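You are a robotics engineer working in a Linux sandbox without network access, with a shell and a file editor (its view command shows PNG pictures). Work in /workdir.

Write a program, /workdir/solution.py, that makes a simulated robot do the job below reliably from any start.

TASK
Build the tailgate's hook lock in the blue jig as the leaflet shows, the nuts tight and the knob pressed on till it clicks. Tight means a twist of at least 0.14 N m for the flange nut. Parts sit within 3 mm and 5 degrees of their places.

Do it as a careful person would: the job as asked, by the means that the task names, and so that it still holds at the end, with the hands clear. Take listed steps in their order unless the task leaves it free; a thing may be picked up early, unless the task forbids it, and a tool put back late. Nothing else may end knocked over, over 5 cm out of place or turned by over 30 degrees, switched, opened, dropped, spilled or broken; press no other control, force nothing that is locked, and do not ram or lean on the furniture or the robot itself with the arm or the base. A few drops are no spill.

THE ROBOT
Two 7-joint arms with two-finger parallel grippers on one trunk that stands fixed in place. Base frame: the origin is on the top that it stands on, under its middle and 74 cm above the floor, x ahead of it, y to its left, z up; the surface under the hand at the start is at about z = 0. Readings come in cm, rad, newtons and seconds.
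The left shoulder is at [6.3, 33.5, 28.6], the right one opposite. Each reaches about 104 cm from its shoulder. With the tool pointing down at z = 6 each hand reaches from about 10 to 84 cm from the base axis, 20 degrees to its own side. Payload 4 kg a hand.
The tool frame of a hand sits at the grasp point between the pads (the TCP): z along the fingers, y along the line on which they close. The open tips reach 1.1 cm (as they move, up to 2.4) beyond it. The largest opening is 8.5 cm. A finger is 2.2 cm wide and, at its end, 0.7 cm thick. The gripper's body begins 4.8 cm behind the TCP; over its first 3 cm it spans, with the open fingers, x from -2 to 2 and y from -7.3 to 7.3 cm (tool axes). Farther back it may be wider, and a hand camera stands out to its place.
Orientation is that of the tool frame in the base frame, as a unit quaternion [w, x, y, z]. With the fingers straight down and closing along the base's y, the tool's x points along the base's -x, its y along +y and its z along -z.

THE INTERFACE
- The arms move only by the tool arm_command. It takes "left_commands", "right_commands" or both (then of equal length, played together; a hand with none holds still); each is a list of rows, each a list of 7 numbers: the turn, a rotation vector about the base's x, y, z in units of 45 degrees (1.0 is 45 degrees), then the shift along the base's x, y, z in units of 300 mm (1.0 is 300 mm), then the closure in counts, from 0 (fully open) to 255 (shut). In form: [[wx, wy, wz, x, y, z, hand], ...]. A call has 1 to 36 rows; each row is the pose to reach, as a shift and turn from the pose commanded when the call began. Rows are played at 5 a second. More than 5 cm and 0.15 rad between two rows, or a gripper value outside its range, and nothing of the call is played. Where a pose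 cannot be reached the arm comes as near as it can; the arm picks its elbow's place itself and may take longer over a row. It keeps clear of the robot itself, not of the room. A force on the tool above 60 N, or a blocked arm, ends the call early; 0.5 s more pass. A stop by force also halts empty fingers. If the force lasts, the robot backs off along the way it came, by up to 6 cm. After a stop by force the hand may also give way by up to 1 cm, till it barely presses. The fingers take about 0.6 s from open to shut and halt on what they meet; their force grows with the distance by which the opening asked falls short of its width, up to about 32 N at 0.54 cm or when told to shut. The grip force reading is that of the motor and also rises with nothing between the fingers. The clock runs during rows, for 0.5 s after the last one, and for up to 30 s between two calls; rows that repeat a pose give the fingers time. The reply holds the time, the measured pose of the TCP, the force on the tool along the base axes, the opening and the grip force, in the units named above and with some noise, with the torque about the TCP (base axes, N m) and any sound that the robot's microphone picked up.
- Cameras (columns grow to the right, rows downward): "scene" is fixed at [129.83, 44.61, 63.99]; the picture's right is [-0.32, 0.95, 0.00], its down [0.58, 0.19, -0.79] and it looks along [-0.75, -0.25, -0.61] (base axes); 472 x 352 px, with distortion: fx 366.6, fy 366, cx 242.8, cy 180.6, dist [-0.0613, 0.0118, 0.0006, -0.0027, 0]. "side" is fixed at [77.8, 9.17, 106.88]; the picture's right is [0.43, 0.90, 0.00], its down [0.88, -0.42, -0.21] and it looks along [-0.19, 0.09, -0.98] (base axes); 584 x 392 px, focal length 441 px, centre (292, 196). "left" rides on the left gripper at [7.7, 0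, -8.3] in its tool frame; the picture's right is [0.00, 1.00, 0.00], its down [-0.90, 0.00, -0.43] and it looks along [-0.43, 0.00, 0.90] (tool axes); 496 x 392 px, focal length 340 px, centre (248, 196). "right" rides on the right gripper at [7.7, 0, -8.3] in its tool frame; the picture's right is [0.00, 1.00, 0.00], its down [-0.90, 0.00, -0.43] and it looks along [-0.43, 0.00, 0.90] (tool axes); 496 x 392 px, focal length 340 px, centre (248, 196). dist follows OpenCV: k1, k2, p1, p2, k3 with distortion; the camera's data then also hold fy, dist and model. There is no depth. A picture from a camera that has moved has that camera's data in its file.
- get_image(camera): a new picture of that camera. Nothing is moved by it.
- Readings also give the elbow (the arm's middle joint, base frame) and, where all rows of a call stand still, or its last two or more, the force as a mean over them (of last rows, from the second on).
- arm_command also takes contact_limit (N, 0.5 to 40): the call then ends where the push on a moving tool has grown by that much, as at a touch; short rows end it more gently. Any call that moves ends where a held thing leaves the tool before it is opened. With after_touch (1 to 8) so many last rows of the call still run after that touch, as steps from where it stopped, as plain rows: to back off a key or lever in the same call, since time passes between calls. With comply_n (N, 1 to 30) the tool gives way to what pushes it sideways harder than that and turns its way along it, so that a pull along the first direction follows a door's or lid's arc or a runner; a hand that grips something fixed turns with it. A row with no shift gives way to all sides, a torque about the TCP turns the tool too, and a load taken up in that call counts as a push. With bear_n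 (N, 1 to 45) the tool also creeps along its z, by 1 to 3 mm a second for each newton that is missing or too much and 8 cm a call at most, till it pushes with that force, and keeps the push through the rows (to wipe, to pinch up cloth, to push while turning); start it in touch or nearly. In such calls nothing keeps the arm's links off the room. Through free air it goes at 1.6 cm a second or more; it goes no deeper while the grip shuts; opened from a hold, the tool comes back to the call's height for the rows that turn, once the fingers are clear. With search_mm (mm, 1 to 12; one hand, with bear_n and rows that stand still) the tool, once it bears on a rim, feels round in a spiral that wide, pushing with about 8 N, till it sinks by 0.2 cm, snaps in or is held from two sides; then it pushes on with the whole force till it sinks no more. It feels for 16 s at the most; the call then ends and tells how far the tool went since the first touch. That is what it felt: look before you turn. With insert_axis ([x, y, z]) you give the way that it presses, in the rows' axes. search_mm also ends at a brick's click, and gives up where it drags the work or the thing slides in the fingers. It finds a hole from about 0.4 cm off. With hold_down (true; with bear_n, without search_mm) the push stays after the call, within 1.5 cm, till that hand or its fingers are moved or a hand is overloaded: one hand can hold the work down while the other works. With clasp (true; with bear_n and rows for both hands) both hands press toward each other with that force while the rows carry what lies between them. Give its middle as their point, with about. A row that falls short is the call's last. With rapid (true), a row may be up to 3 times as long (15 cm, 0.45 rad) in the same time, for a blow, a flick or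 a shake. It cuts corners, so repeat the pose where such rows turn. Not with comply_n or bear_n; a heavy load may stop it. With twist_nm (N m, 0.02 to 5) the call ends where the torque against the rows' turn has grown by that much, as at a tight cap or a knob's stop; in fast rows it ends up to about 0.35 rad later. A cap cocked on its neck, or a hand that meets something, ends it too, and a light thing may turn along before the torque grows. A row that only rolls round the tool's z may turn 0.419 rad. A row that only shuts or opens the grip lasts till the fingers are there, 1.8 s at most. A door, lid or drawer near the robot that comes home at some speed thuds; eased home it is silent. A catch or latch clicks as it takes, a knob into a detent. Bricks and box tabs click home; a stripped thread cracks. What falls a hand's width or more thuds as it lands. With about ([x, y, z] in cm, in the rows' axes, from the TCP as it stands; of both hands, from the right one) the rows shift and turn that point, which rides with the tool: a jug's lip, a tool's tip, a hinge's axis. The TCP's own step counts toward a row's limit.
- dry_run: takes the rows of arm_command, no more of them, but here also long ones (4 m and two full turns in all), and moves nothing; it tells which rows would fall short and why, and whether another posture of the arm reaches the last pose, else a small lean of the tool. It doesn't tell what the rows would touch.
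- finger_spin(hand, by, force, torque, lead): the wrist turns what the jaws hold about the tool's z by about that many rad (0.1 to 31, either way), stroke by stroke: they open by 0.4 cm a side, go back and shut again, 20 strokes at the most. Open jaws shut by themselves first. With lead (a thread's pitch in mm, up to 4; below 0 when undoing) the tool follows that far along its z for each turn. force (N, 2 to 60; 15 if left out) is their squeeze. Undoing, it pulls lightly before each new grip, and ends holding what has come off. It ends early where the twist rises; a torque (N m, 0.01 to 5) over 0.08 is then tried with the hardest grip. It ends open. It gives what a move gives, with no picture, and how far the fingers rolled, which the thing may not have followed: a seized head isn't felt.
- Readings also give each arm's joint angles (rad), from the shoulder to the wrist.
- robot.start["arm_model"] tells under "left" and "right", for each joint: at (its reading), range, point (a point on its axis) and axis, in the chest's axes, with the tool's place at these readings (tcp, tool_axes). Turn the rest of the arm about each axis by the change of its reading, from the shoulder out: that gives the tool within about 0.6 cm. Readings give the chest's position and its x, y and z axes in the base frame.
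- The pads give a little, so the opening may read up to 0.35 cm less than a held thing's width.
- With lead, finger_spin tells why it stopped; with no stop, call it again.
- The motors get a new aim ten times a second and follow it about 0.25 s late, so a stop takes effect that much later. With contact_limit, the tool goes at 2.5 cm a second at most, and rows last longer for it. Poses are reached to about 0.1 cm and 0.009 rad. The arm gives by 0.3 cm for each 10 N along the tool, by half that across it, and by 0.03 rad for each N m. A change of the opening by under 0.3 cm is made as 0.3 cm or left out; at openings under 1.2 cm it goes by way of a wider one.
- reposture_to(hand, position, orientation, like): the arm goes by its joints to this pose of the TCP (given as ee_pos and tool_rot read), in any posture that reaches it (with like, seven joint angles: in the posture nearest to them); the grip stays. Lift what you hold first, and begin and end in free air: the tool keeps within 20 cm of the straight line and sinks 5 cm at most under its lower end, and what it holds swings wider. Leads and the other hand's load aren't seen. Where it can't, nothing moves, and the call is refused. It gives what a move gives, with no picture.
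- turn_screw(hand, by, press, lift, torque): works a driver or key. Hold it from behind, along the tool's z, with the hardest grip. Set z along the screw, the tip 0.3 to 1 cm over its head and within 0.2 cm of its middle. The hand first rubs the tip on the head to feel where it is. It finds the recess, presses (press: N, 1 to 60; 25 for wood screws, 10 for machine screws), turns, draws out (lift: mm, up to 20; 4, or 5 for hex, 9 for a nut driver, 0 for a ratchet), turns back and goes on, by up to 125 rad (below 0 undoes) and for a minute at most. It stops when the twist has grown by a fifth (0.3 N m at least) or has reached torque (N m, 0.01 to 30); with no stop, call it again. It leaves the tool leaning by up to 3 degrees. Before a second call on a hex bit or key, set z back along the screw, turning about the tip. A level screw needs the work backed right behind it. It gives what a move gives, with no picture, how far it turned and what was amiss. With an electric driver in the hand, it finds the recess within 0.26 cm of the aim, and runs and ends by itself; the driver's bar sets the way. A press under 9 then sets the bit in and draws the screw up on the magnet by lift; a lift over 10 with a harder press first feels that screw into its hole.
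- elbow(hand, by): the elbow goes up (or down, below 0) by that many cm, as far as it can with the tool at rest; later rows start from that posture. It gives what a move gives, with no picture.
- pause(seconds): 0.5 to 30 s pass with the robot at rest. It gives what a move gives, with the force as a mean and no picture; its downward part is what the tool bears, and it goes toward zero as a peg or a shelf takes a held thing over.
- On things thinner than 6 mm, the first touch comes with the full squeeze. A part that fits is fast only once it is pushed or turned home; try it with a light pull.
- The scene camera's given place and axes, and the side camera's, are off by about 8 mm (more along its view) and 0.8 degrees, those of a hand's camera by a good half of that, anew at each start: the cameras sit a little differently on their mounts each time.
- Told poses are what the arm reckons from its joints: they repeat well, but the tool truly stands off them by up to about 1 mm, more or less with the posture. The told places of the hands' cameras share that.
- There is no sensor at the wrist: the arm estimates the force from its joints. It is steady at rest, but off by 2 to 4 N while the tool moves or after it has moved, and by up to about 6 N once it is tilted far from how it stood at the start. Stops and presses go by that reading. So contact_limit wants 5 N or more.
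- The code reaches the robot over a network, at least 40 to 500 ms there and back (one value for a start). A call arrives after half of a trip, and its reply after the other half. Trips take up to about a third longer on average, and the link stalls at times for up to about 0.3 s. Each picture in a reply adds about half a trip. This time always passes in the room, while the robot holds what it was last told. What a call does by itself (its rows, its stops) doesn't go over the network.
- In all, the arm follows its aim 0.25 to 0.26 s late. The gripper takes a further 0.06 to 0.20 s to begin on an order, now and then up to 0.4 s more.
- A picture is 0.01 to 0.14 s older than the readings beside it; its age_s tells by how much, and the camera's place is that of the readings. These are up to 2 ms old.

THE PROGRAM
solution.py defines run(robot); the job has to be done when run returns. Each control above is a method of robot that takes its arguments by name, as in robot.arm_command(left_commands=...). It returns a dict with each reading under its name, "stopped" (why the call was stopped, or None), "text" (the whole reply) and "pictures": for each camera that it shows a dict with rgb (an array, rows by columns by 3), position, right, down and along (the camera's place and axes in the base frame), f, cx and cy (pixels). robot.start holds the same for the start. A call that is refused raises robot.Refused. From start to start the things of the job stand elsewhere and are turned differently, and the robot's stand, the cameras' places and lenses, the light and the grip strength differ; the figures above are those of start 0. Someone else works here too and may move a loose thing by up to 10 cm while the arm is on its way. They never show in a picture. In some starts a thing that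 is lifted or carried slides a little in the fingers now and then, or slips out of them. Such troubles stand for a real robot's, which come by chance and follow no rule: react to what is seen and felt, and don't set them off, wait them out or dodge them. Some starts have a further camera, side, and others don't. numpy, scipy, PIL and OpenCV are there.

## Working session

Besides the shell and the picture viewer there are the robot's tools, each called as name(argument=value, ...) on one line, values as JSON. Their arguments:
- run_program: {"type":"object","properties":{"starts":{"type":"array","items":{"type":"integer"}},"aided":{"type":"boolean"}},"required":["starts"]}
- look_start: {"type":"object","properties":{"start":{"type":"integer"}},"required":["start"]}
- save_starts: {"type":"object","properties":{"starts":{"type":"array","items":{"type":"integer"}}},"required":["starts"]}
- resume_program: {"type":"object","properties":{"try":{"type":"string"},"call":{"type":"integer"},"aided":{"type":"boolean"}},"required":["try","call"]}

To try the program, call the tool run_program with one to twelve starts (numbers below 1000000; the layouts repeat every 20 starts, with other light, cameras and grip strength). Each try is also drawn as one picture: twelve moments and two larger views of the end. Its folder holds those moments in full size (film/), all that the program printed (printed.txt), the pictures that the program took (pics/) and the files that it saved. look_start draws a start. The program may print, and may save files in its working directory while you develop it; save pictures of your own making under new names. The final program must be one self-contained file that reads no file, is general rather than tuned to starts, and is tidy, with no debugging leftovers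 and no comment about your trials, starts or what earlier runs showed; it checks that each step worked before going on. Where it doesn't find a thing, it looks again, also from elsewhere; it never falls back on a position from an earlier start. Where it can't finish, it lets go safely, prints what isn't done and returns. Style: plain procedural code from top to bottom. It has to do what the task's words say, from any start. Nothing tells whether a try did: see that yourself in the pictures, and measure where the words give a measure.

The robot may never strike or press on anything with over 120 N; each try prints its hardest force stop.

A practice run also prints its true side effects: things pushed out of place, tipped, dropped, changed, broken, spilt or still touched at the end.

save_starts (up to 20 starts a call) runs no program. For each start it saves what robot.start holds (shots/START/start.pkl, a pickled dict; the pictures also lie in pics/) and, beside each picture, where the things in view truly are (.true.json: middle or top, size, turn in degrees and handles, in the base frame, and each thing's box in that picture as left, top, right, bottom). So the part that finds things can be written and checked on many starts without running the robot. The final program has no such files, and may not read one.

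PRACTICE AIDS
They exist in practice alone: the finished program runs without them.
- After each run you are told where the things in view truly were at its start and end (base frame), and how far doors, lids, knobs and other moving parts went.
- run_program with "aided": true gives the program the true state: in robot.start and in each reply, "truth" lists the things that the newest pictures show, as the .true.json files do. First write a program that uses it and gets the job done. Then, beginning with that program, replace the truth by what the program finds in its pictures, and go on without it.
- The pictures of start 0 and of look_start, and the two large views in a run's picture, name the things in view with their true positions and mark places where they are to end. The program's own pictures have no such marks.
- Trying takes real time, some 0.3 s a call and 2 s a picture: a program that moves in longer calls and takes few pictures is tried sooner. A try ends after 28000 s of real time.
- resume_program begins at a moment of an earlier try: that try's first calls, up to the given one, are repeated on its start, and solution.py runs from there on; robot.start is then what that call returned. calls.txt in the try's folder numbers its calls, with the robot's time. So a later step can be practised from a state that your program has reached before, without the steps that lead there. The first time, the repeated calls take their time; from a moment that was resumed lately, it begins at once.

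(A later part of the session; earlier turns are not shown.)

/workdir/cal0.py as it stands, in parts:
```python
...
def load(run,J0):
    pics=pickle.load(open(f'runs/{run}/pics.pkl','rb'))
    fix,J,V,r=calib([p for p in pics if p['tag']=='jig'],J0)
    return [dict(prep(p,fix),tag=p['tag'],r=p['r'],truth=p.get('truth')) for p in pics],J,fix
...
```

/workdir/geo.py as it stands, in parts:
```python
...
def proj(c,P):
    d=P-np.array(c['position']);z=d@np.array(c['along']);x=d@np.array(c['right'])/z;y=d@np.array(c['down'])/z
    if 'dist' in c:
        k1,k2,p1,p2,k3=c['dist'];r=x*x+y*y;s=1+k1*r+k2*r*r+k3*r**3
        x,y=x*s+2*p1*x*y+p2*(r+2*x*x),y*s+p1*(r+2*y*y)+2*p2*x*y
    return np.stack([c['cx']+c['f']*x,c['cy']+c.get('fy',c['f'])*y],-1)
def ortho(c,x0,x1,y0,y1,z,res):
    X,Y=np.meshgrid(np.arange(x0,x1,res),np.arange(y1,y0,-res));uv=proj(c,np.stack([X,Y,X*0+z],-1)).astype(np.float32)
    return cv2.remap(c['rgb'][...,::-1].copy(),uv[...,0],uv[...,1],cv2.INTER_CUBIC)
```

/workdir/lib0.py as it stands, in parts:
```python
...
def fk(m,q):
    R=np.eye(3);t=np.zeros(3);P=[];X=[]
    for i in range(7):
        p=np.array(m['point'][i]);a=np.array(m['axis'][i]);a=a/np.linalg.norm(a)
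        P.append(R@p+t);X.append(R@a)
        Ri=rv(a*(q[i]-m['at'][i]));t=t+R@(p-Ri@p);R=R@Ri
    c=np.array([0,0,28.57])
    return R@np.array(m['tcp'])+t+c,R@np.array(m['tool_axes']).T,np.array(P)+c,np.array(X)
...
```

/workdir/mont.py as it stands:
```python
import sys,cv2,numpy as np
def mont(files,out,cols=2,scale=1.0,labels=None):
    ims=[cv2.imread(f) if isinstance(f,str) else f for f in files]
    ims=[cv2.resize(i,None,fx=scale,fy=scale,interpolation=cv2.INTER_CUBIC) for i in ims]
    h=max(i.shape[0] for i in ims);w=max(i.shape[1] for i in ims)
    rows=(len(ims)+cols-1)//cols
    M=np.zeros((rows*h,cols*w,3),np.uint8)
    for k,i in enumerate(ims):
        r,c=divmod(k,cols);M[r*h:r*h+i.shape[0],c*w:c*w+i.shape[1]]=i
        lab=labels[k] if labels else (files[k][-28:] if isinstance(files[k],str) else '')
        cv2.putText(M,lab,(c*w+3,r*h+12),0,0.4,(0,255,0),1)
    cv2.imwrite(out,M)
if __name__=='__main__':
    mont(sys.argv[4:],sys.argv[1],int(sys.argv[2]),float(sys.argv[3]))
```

View /workdir/v/a.png

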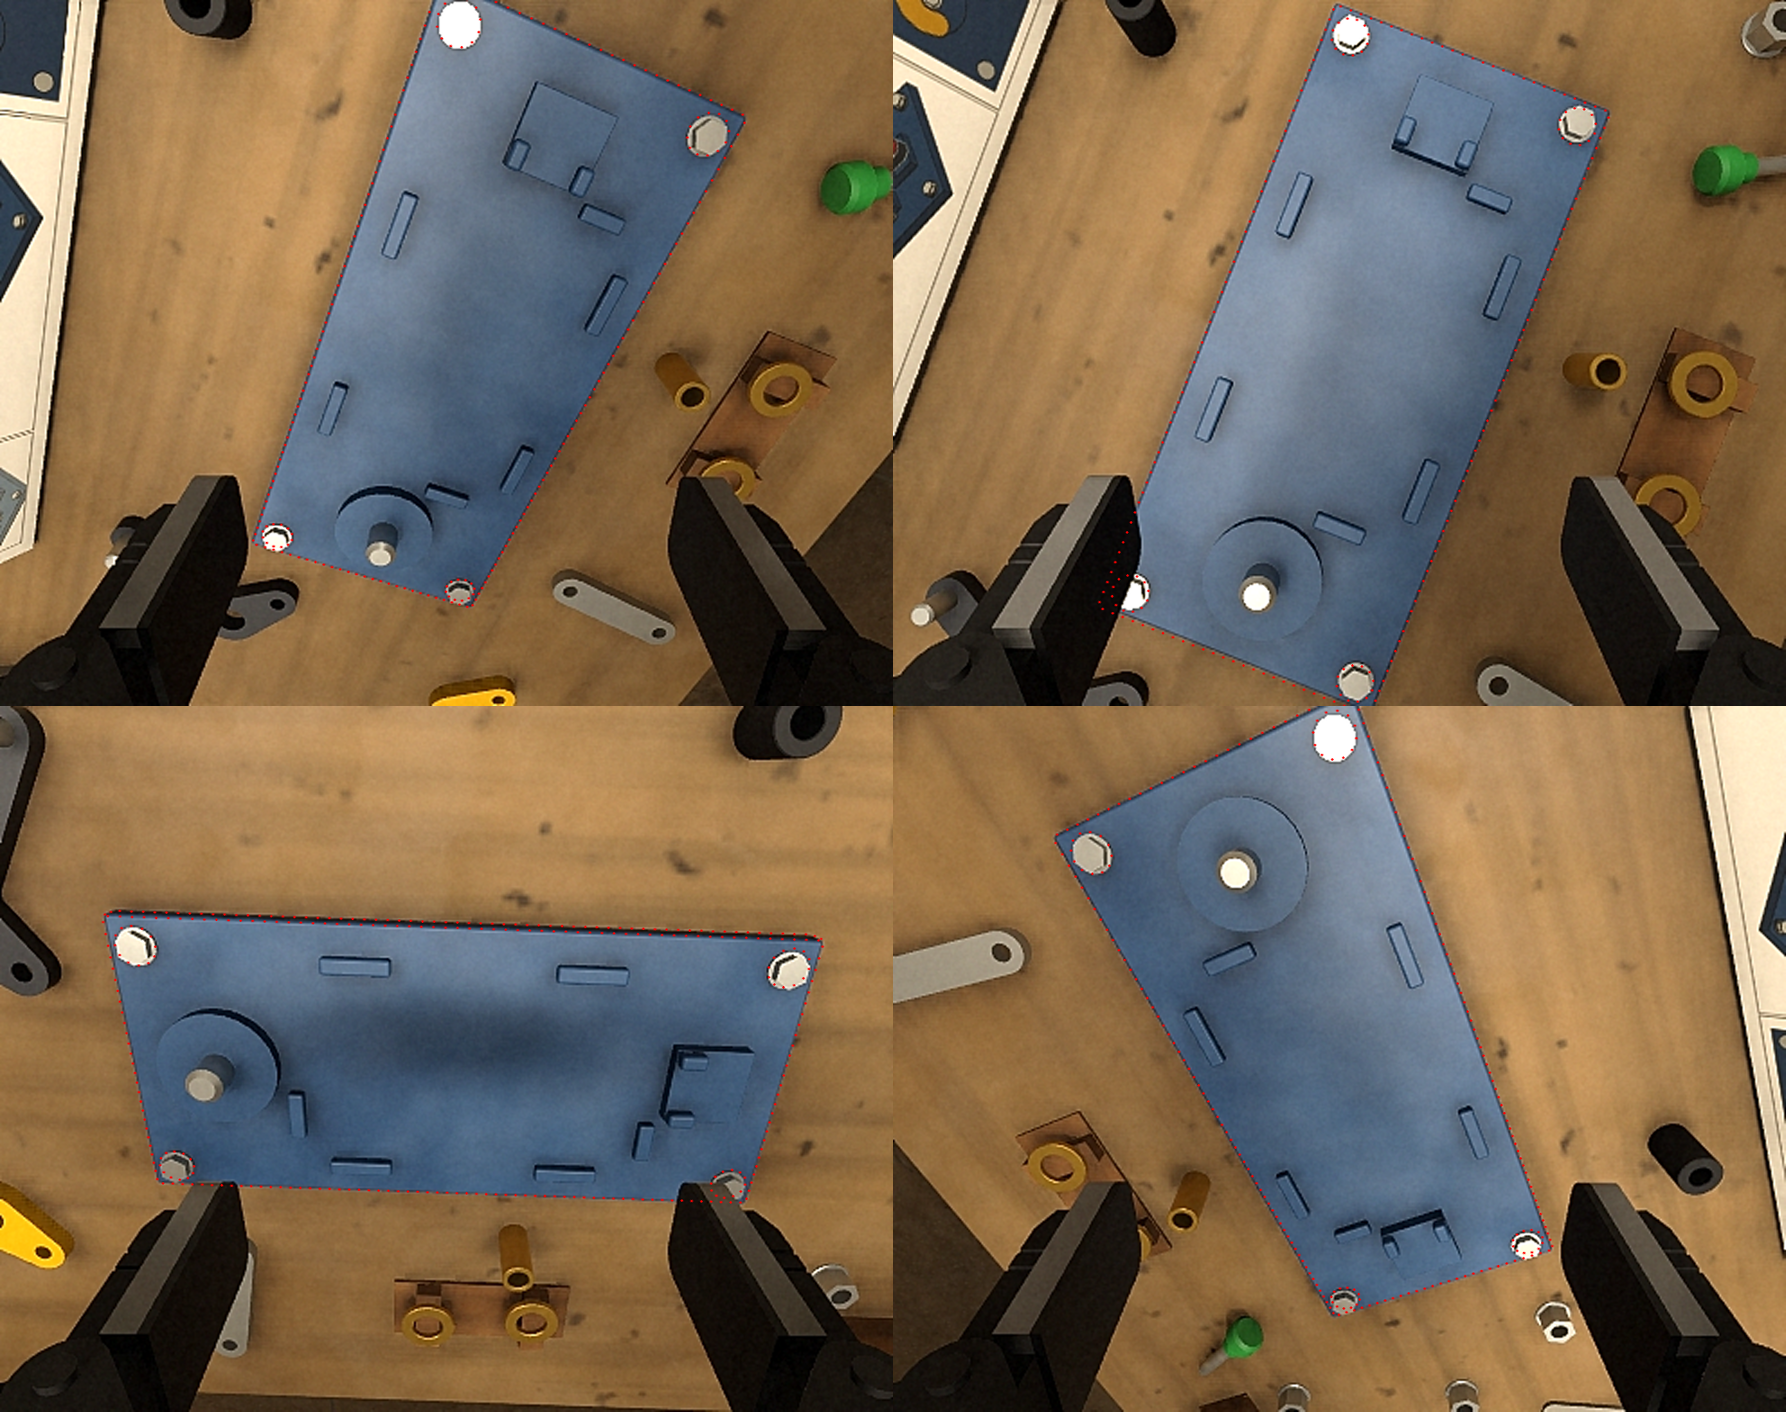

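```bash
cd /workdir; cat > t.py <<'E'
from geo import *
from mont import mont
ims=[];L=[]
def wire(im,c,P,col):
    for u in proj(c,P): cv2.circle(im,(int(u[0]*3),int(u[1]*3)),1,col,-1)
a=np.linspace(0,6.28,40)
for s,cam in [(0,'scene'),(5,'scene'),(11,'scene'),(7,'side'),(5,'side'),(4,'side'),(6,'side'),(1,'side')]:
    c=pickle.load(open(f'shots/{s}/start.pkl','rb'))['pictures'][cam]
    im=cv2.resize(cv2.convertScaleAbs(c['rgb'][...,::-1],alpha=2.2),None,fx=3,fy=3,interpolation=cv2.INTER_CUBIC)
    for z in (0,10,20,30): wire(im,c,np.c_[-2+5*np.cos(a),5*np.sin(a),a*0+z],(0,255,255))
    for y in (-33,33):
        for z in (0,15): wire(im,c,np.c_[6+4.6*np.cos(a),y+4.6*np.sin(a),a*0+z],(0,0,255))
    u,v=(proj(c,np.array([-2,0,10.]))*3).astype(int)
    im=cv2.copyMakeBorder(im,300,300,300,300,0)[v+70:v+530,u+70:u+530];ims.append(im);L.append(f'{s}{cam}')
mont(ims,'v/a.png',4,1,L)
E
python3 t.py
```

```text
(no output)
```

View /workdir/v/a.png

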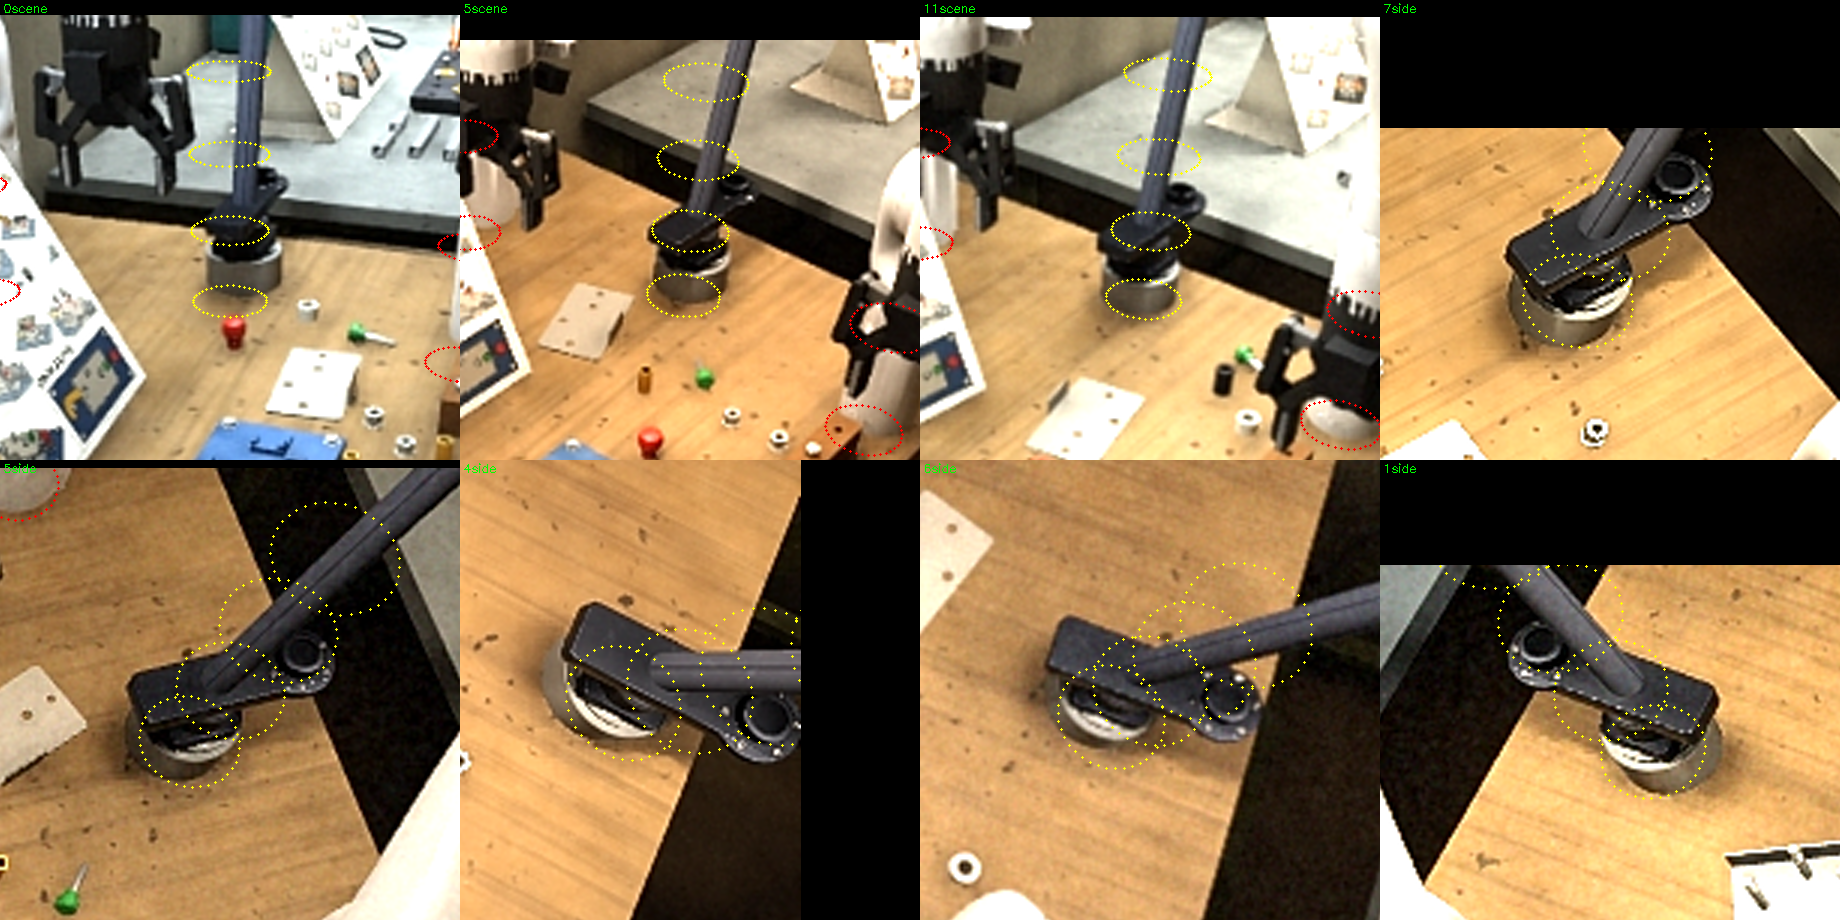

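```bash
cd /workdir; cat > t.py <<'E'
from geo import *
from mont import mont
ims=[]
for s in range(20):
    p=pickle.load(open(f'shots/{s}/start.pkl','rb'))['pictures']
    o=[]
    for c in ('side','scene'):
      i=cv2.convertScaleAbs(ortho(p[c],-14,14,-12,12,10,.12),alpha=2)
      for x in range(-10,11,5):
        for y in range(-10,11,5): cv2.circle(i,(int((x+14)/.12),int((12-y)/.12)),1,(0,255,255) if x or y else (0,0,255),-1)
      o.append(i)
    ims.append(np.hstack(o))
mont(ims,'v/a.png',4,1,[str(s) for s in range(20)])
E
python3 t.py
```

```text
(no output)
```

View /workdir/v/a.png

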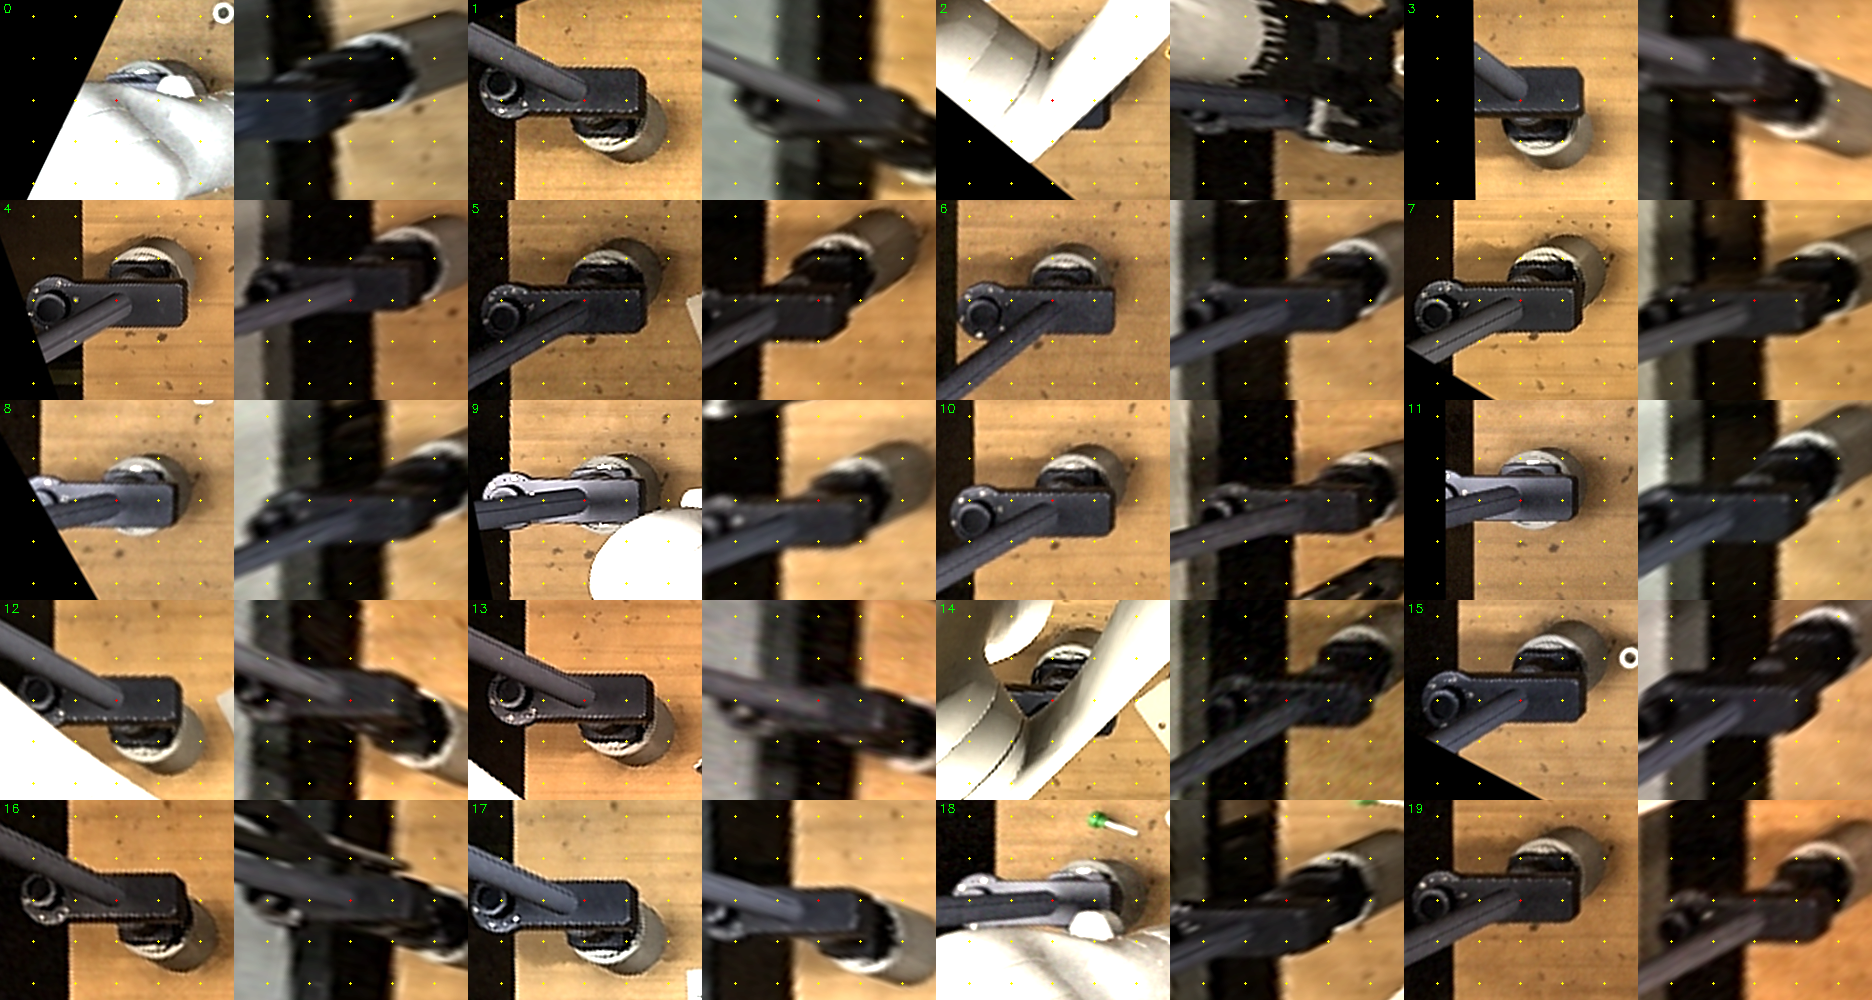

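```bash
mkdir -p /workdir/src; cd /workdir; python3 - <<'E'
import pickle,numpy as np
from lib0 import fk
np.set_printoptions(suppress=True,precision=3,linewidth=150)
st=pickle.load(open('shots/0/start.pkl','rb'))
for h in('left','right'):
    p,R,P,X=fk(st['arm_model'][h],np.zeros(7));print(p);print(R);print(np.c_[P,X])
E
```

```text
[  5.976  32.86  133.033]
[[-1.  0. -0.]
 [-0. -1. -0.]
 [-0. -0.  1.]]
[[  6.     33.     15.74    0.      0.     -1.   ]
 [  5.998  33.539  28.57   -0.      1.      0.   ]
 [  5.999  34.177  49.608  -0.      0.      1.   ]
 [  5.993  33.543  70.648  -0.      1.      0.   ]
 [  5.988  32.899  91.492  -0.     -0.      1.   ]
 [  5.992  32.878 102.083  -0.      1.      0.   ]
 [  5.982  32.859 118.823  -0.     -0.      1.   ]]
[  5.973 -32.856 133.039]
[[-1.  0. -0.]
 [-0. -1.  0.]
 [-0.  0.  1.]]
[[  6.    -33.     15.74    0.      0.      1.   ]
 [  6.001 -33.537  28.57   -0.      1.      0.   ]
 [  6.004 -34.175  49.609   0.     -0.     -1.   ]
 [  5.992 -33.532  70.653   0.      1.     -0.   ]
 [  5.992 -32.895  91.497   0.     -0.     -1.   ]
 [  5.995 -32.878 102.089  -0.      1.     -0.   ]
 [  5.984 -32.859 118.829   0.     -0.     -1.   ]]
```

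```bash
cd /workdir; ls -la . src v runs | head -120; cat lib0.py; cat vis0.py
```

```text
.:
total 171188
drwxr-xr-x  8 agent agent      4096 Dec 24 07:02 .
drwxr-xr-x 22 root  root       4096 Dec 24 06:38 ..
-rw-r--r--  1 agent agent 175218932 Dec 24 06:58 D.pkl
-rw-r--r--  1 agent agent      2562 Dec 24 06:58 cal0.py
-rw-r--r--  1 agent agent      1402 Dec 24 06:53 e.py
-rw-r--r--  1 agent agent      1248 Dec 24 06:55 geo.py
-rw-r--r--  1 agent agent      3162 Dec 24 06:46 lib0.py
-rw-r--r--  1 agent agent       746 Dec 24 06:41 mont.py
drwxr-xr-x  2 agent agent      4096 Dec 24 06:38 pics
drwxr-xr-x  7 agent agent      4096 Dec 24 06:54 runs
drwxr-xr-x 22 agent agent      4096 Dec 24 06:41 shots
-rw-r--r--  1 agent agent      4564 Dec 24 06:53 solution.py
drwxr-xr-x  2 agent agent      4096 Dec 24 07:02 src
drwxr-xr-x  3 agent agent      4096 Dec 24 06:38 start0
-rw-r--r--  1 agent agent       497 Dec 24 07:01 t.py
drwxr-xr-x  2 agent agent      4096 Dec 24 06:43 v
-rw-r--r--  1 agent agent      5095 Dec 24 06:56 vis0.py

runs:
total 28
drwxr-xr-x 7 agent agent 4096 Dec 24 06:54 .
drwxr-xr-x 8 agent agent 4096 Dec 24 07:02 ..
drwxr-xr-x 4 agent agent 4096 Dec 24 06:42 002_start0
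drwxr-xr-x 4 agent agent 4096 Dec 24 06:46 003_start0
drwxr-xr-x 4 agent agent 4096 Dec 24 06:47 004_start0
drwxr-xr-x 4 agent agent 4096 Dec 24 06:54 005_start12
drwxr-xr-x 4 agent agent 4096 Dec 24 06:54 005_start15

src:
total 8
drwxr-xr-x 2 agent agent 4096 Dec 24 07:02 .
drwxr-xr-x 8 agent agent 4096 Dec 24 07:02 ..

v:
total 5996
drwxr-xr-x 2 agent agent    4096 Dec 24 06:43 .
drwxr-xr-x 8 agent agent    4096 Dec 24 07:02 ..
-rw-r--r-- 1 agent agent 1887642 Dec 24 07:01 a.png
-rw-r--r-- 1 agent agent 2498375 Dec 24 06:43 b.png
-rw-r--r-- 1 agent agent 1742223 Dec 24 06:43 c.png
import numpy as np, pickle, time
from scipy.spatial.transform import Rotation as Rot
def quat(R):
    q=Rot.from_matrix(R).as_quat(); return [float(q[3]),float(q[0]),float(q[1]),float(q[2])]
def rmat(q): return Rot.from_quat([q[1],q[2],q[3],q[0]]).as_matrix()
def rv(v): return Rot.from_rotvec(v).as_matrix()
def lg(R): return Rot.from_matrix(R).as_rotvec()
def toolR(yaw,tilt=0.):
    # yaw: azimuth of the look direction (-x tool); tilt>0: fingers point forward along the look direction
    return rv([0,0,yaw])@rv([0,-tilt,0])@np.diag([-1.,1,-1])
CAM=np.array([7.7,0,-8.3]); ALONG=np.array([-.4305,0,.9026])
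class A: pass
def fk(m,q):
    R=np.eye(3);t=np.zeros(3);P=[];X=[]
    for i in range(7):
        p=np.array(m['point'][i]);a=np.array(m['axis'][i]);a=a/np.linalg.norm(a)
        P.append(R@p+t);X.append(R@a)
        Ri=rv(a*(q[i]-m['at'][i]));t=t+R@(p-Ri@p);R=R@Ri
    c=np.array([0,0,28.57])
    return R@np.array(m['tcp'])+t+c,R@np.array(m['tool_axes']).T,np.array(P)+c,np.array(X)
def ik(m,p,R,q0,fix3=True):
    q=np.array(q0,float)
    if fix3:q[2]=0
    for it in range(100):
        pp,RR,P,X=fk(m,q);e=np.r_[(p-pp)/30,lg(R@RR.T)]
        if np.linalg.norm(e)<1e-4:return q
        J=np.r_[np.cross(X,pp-P).T/30,X.T]
        if fix3:J[:,2]=0
        d=J.T@np.linalg.solve(J@J.T+1e-3*np.eye(6),e);q+=d*min(1,.3/np.abs(d).max())
    return None
def note(r):
    A.r=r;return r
def pose(h=None):
    h=h or A.h;return np.array(A.r[h+'_ee_pos']),rmat(A.r[h+'_tool_rot'])
def joints(h=None): return np.array(A.r[(h or A.h)+'_joint angles'])
def move(p,R=None,g=None,h=None,step=4.,hold=0,**kw):
    h=h or A.h;p0,R0=pose(h)
    if g is not None:A.g=g
    d=np.array(p,float)-p0;w=lg(R@R0.T) if R is not None else np.zeros(3)
    n=int(max(1,np.ceil(np.linalg.norm(d)/step),np.ceil(np.linalg.norm(w)/.14)))
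    rows=[[*map(float,w*i/n/(np.pi/4)),*map(float,d*i/n/30),A.g] for i in range(1,n+1)]
    rows+=[rows[-1]]*hold
    r=note(A.robot.arm_command(**{h+'_commands':rows},**kw))
    if r['stopped']:print('STOP',r['stopped'])
    return r
def repost(p,R,h=None):
    h=h or A.h;m=A.model[h];p=np.array(p,float)
    w=p-31*R[:,2];b=np.array(m['point'][0]);az=np.arctan2(w[1]-b[1],w[0]-b[0])
    q=ik(m,p,R,[az*m['axis'][0][2],.8,0,1.4,0,.9,0])
    if q is None:print('no ik',p);return False
    q=(q+np.pi)%(2*np.pi)-np.pi
    try:r=note(A.robot.reposture_to(hand=h,position=list(map(float,p)),orientation=quat(R),like=list(map(float,np.clip(q,-3.05,3.05)))))
    except A.robot.Refused as e:print('refused',p,q.round(2),e);return False
    if r['stopped']:print('STOP',r['stopped'])
    return True
def snap(tag=''):
    r=A.robot.get_image(camera=A.h);pic=dict(r['pictures'][A.h]);pic['tag']=tag
    pic['r']={k:v for k,v in A.r.items() if k!='pictures'};A.ir=r;pic['hand']=A.h
    A.pics.append(pic);return pic
def begin(robot,h):
    A.robot=robot;A.r=robot.start;A.h=h;A.g=0;A.pics=[];A.model=robot.start.get('arm_model') or pickle.load(open('/workdir/shots/0/start.pkl','rb'))['arm_model']
def save(): pickle.dump(A.pics,open('pics.pkl','wb'))
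def viewpose(tgt,yaw,tilt,dist):
    R=toolR(yaw,tilt);return np.array(tgt)-R@ALONG*dist-R@CAM,R
import cv2, numpy as np
from scipy.spatial import ConvexHull
from scipy.spatial.transform import Rotation
def rot(v): return Rotation.from_rotvec(v).as_matrix()
def frame(p=(0,0,0),R=None):
    T=np.eye(4);T[:3,3]=p
    if R is not None:T[:3,:3]=R
    return T
def flat(x,y,z,yaw): return frame((x,y,z),rot([0,0,yaw]))
def apply(T,P): return np.asarray(P,float)@T[:3,:3].T+T[:3,3]
inv=np.linalg.inv
def ring(x,y,r,z,n=24,ph=0):
    a=np.arange(n)*2*np.pi/n+ph
    return np.c_[x+r*np.cos(a),y+r*np.sin(a),np.full(n,z)]
def lathe(x,y,prof,n=24): return np.vstack([ring(x,y,r,z,n) for r,z in prof])
def box(x0,x1,y0,y1,z0,z1): return np.array([[x,y,z] for x in(x0,x1) for y in(y0,y1) for z in(z0,z1)],float)
def slab(discs,z0,z1): return np.vstack([ring(x,y,r,z) for x,y,r in discs for z in(z0,z1)])
def model(pieces,rims=(),step=.25):
    planes=[];P=[];T=[];N1=[];N2=[];own=[]
    for k,pts in enumerate(pieces):
        h=ConvexHull(pts);planes.append(np.unique(h.equations.round(5),axis=0))
        for f,(tri,nb) in enumerate(zip(h.simplices,h.neighbors)):
            for j in range(3):
                n1,n2=h.equations[f,:3],h.equations[nb[j],:3]
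                if nb[j]<f or n1@n2>.9999:continue
                a,b=pts[tri[j-1]],pts[tri[j-2]];L=np.linalg.norm(b-a);n=max(1,round(L/step))
                for s in (np.arange(n)+.5)/n:
                    P.append(a+s*(b-a));T.append((b-a)/L);N1.append(n1);N2.append(n2);own.append(k)
    P,T,N1,N2,own=map(np.array,(P,T,N1,N2,own))
    keep=np.ones(len(P),bool)
    for k,pl in enumerate(planes):
        ins=lambda Q:(Q@pl[:,:3].T+pl[:,3]).max(1)<0
        keep&=~((own!=k)&(ins(P+.03*N1-.01*N2*0-.005*(N2-N1*np.sum(N1*N2,1)[:,None]))&(np.abs(N1[:,2])<.95)|ins(P+.03*N2-.005*(N1-N2*np.sum(N1*N2,1)[:,None]))&(np.abs(N2[:,2])<.95)))
    P,T,N1,N2=P[keep],T[keep],N1[keep],N2[keep]
    for x,y,r,z in rims:
        c=ring(0,0,1,0,max(12,int(2*np.pi*r/step)))
        P=np.r_[P,c*r+[x,y,z]];T=np.r_[T,np.cross([0,0,1],c)];N1=np.r_[N1,c*0+[0,0,1]];N2=np.r_[N2,-c]
    return dict(planes=planes,P=P,T=T,N1=N1,N2=N2,sharp=np.sum(N1*N2,1)<.8,pieces=pieces)
def hidden(planes,P,eye):
    out=np.zeros(len(P),bool)
    for pl in planes:
        a=P@pl[:,:3].T+pl[:,3]+.015;b=pl[:,:3]@eye+pl[:,3]+.015
        with np.errstate(all='ignore'):t=a/(a-b)
        out|=(~((a>0)&(b>0)).any(1))&(np.where(a>0,t,0).max(1)<np.where(b>0,t,1).min(1))
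    return out
def outline(m,T,eye):
    e=apply(inv(T),eye);v=e-m['P'];f1=np.sum(v*m['N1'],1)>0;f2=np.sum(v*m['N2'],1)>0
    i=np.flatnonzero((f1!=f2)|(f1&m['sharp']));i=i[~hidden(m['planes'],m['P'][i],e)]
    return apply(T,m['P'][i]),m['T'][i]@T[:3,:3].T,i
def prep(pic,fix=np.eye(4)):
    told=frame(pic['position'],Rotation.from_matrix(np.c_[pic['right'],pic['down'],pic['along']]).as_matrix())
    img=cv2.GaussianBlur(pic['rgb'].astype(np.float32),(0,0),.6)
    return dict(told=told,cam=told@fix,f=pic['f'],c=np.array([pic['cx'],pic['cy']])-.5,img=img,rgb=pic['rgb'])
def project(v,P):
    Q=apply(inv(v['cam']),P);return Q[...,:2]/Q[...,2:]*v['f']+v['c']
def sample(img,uv): 
    return cv2.remap(img,uv[...,0].astype(np.float32),uv[...,1].astype(np.float32),cv2.INTER_CUBIC,borderMode=cv2.BORDER_REPLICATE)
FING=np.zeros((392,496),np.uint8)
cv2.fillPoly(FING,[np.array([[0,300],[75,240],[122,238],[128,300],[75,392],[0,392]]),np.array([[496,320],[400,240],[345,238],[342,300],[405,392],[496,392]])],1)
def measure(v,P,T,reach):
    uv=project(v,P);t=project(v,P+.01*T)-uv;t/=np.linalg.norm(t,axis=1)[:,None]+1e-9;n=np.c_[-t[:,1],t[:,0]]
    s=np.arange(-reach-1.5,reach+1.6,.5)
    prof=sum(sample(v['img'],uv[:,None]+s[None,:,None]*n[:,None]+k*t[:,None]) for k in(-1,0,1))/3
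    d=prof[:,2:]-prof[:,:-2];lev=prof.mean((1,2))[:,None]
    g=np.sqrt(d.mean(2)**2+4*((d-d.mean(2,keepdims=True))**2).mean(2))/(lev+25)
    pk=(g[:,1:-1]>=g[:,:-2])&(g[:,1:-1]>g[:,2:]);ss=s[2:-2]
    j=np.argmax(pk*np.minimum(g[:,1:-1],.15)*np.exp(-.5*(ss/reach)**2*2),1);i=np.arange(len(P))
    a,b,c=g[i,j],g[i,j+1],g[i,j+2];off=ss[j]+.25*(a-c)/np.minimum(a-2*b+c,-1e-9)
    ok=pk[i,j]&(b>.025)&(uv>3).all(1)&(uv<[492,388]).all(1)
    q=np.clip(uv,0,[495,391]).astype(int);ok&=FING[q[:,1],q[:,0]]==0
    Q=apply(inv(v['cam']),P);G=np.c_[n,-np.sum(n*Q[:,:2],1)/Q[:,2]]*v['f']/Q[:,2:]
    return np.where(ok,off,0),G@v['cam'][:3,:3].T,ok*np.minimum(b/.08,1),uv,n
def twist(d): return frame(d[:3],rot(d[3:]))
def draw(v,ms,s=2,crop=None,gain=1.4):
    im=cv2.resize(cv2.convertScaleAbs(v['rgb'][...,::-1],alpha=gain),None,fx=s,fy=s,interpolation=cv2.INTER_CUBIC)
    for m,T in ms:
        P,_,_=outline(m,T,v['cam'][:3,3])
        for u in (project(v,P)+.5)*s-.5: cv2.circle(im,(int(u[0]*8),int(u[1]*8)),6,(0,0,255),-1,cv2.LINE_AA,3)
    if crop is not None:
        u=project(v,np.array(crop[0],float));w=crop[1];x,y=int(np.clip(u[0]-w,0,496-2*w)),int(np.clip(u[1]-w,0,392-2*w));im=im[y*s:(y+2*w)*s,x*s:(x+2*w)*s]
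    return im
def ortho(v,T,x0,x1,y0,y1,z,res):
    X,Y=np.meshgrid(np.arange(x0,x1,res),np.arange(y1,y0,-res))
    return sample(v['rgb'][...,::-1].copy(),project(v,apply(T,np.stack([X,Y,X*0+z],-1))))
```

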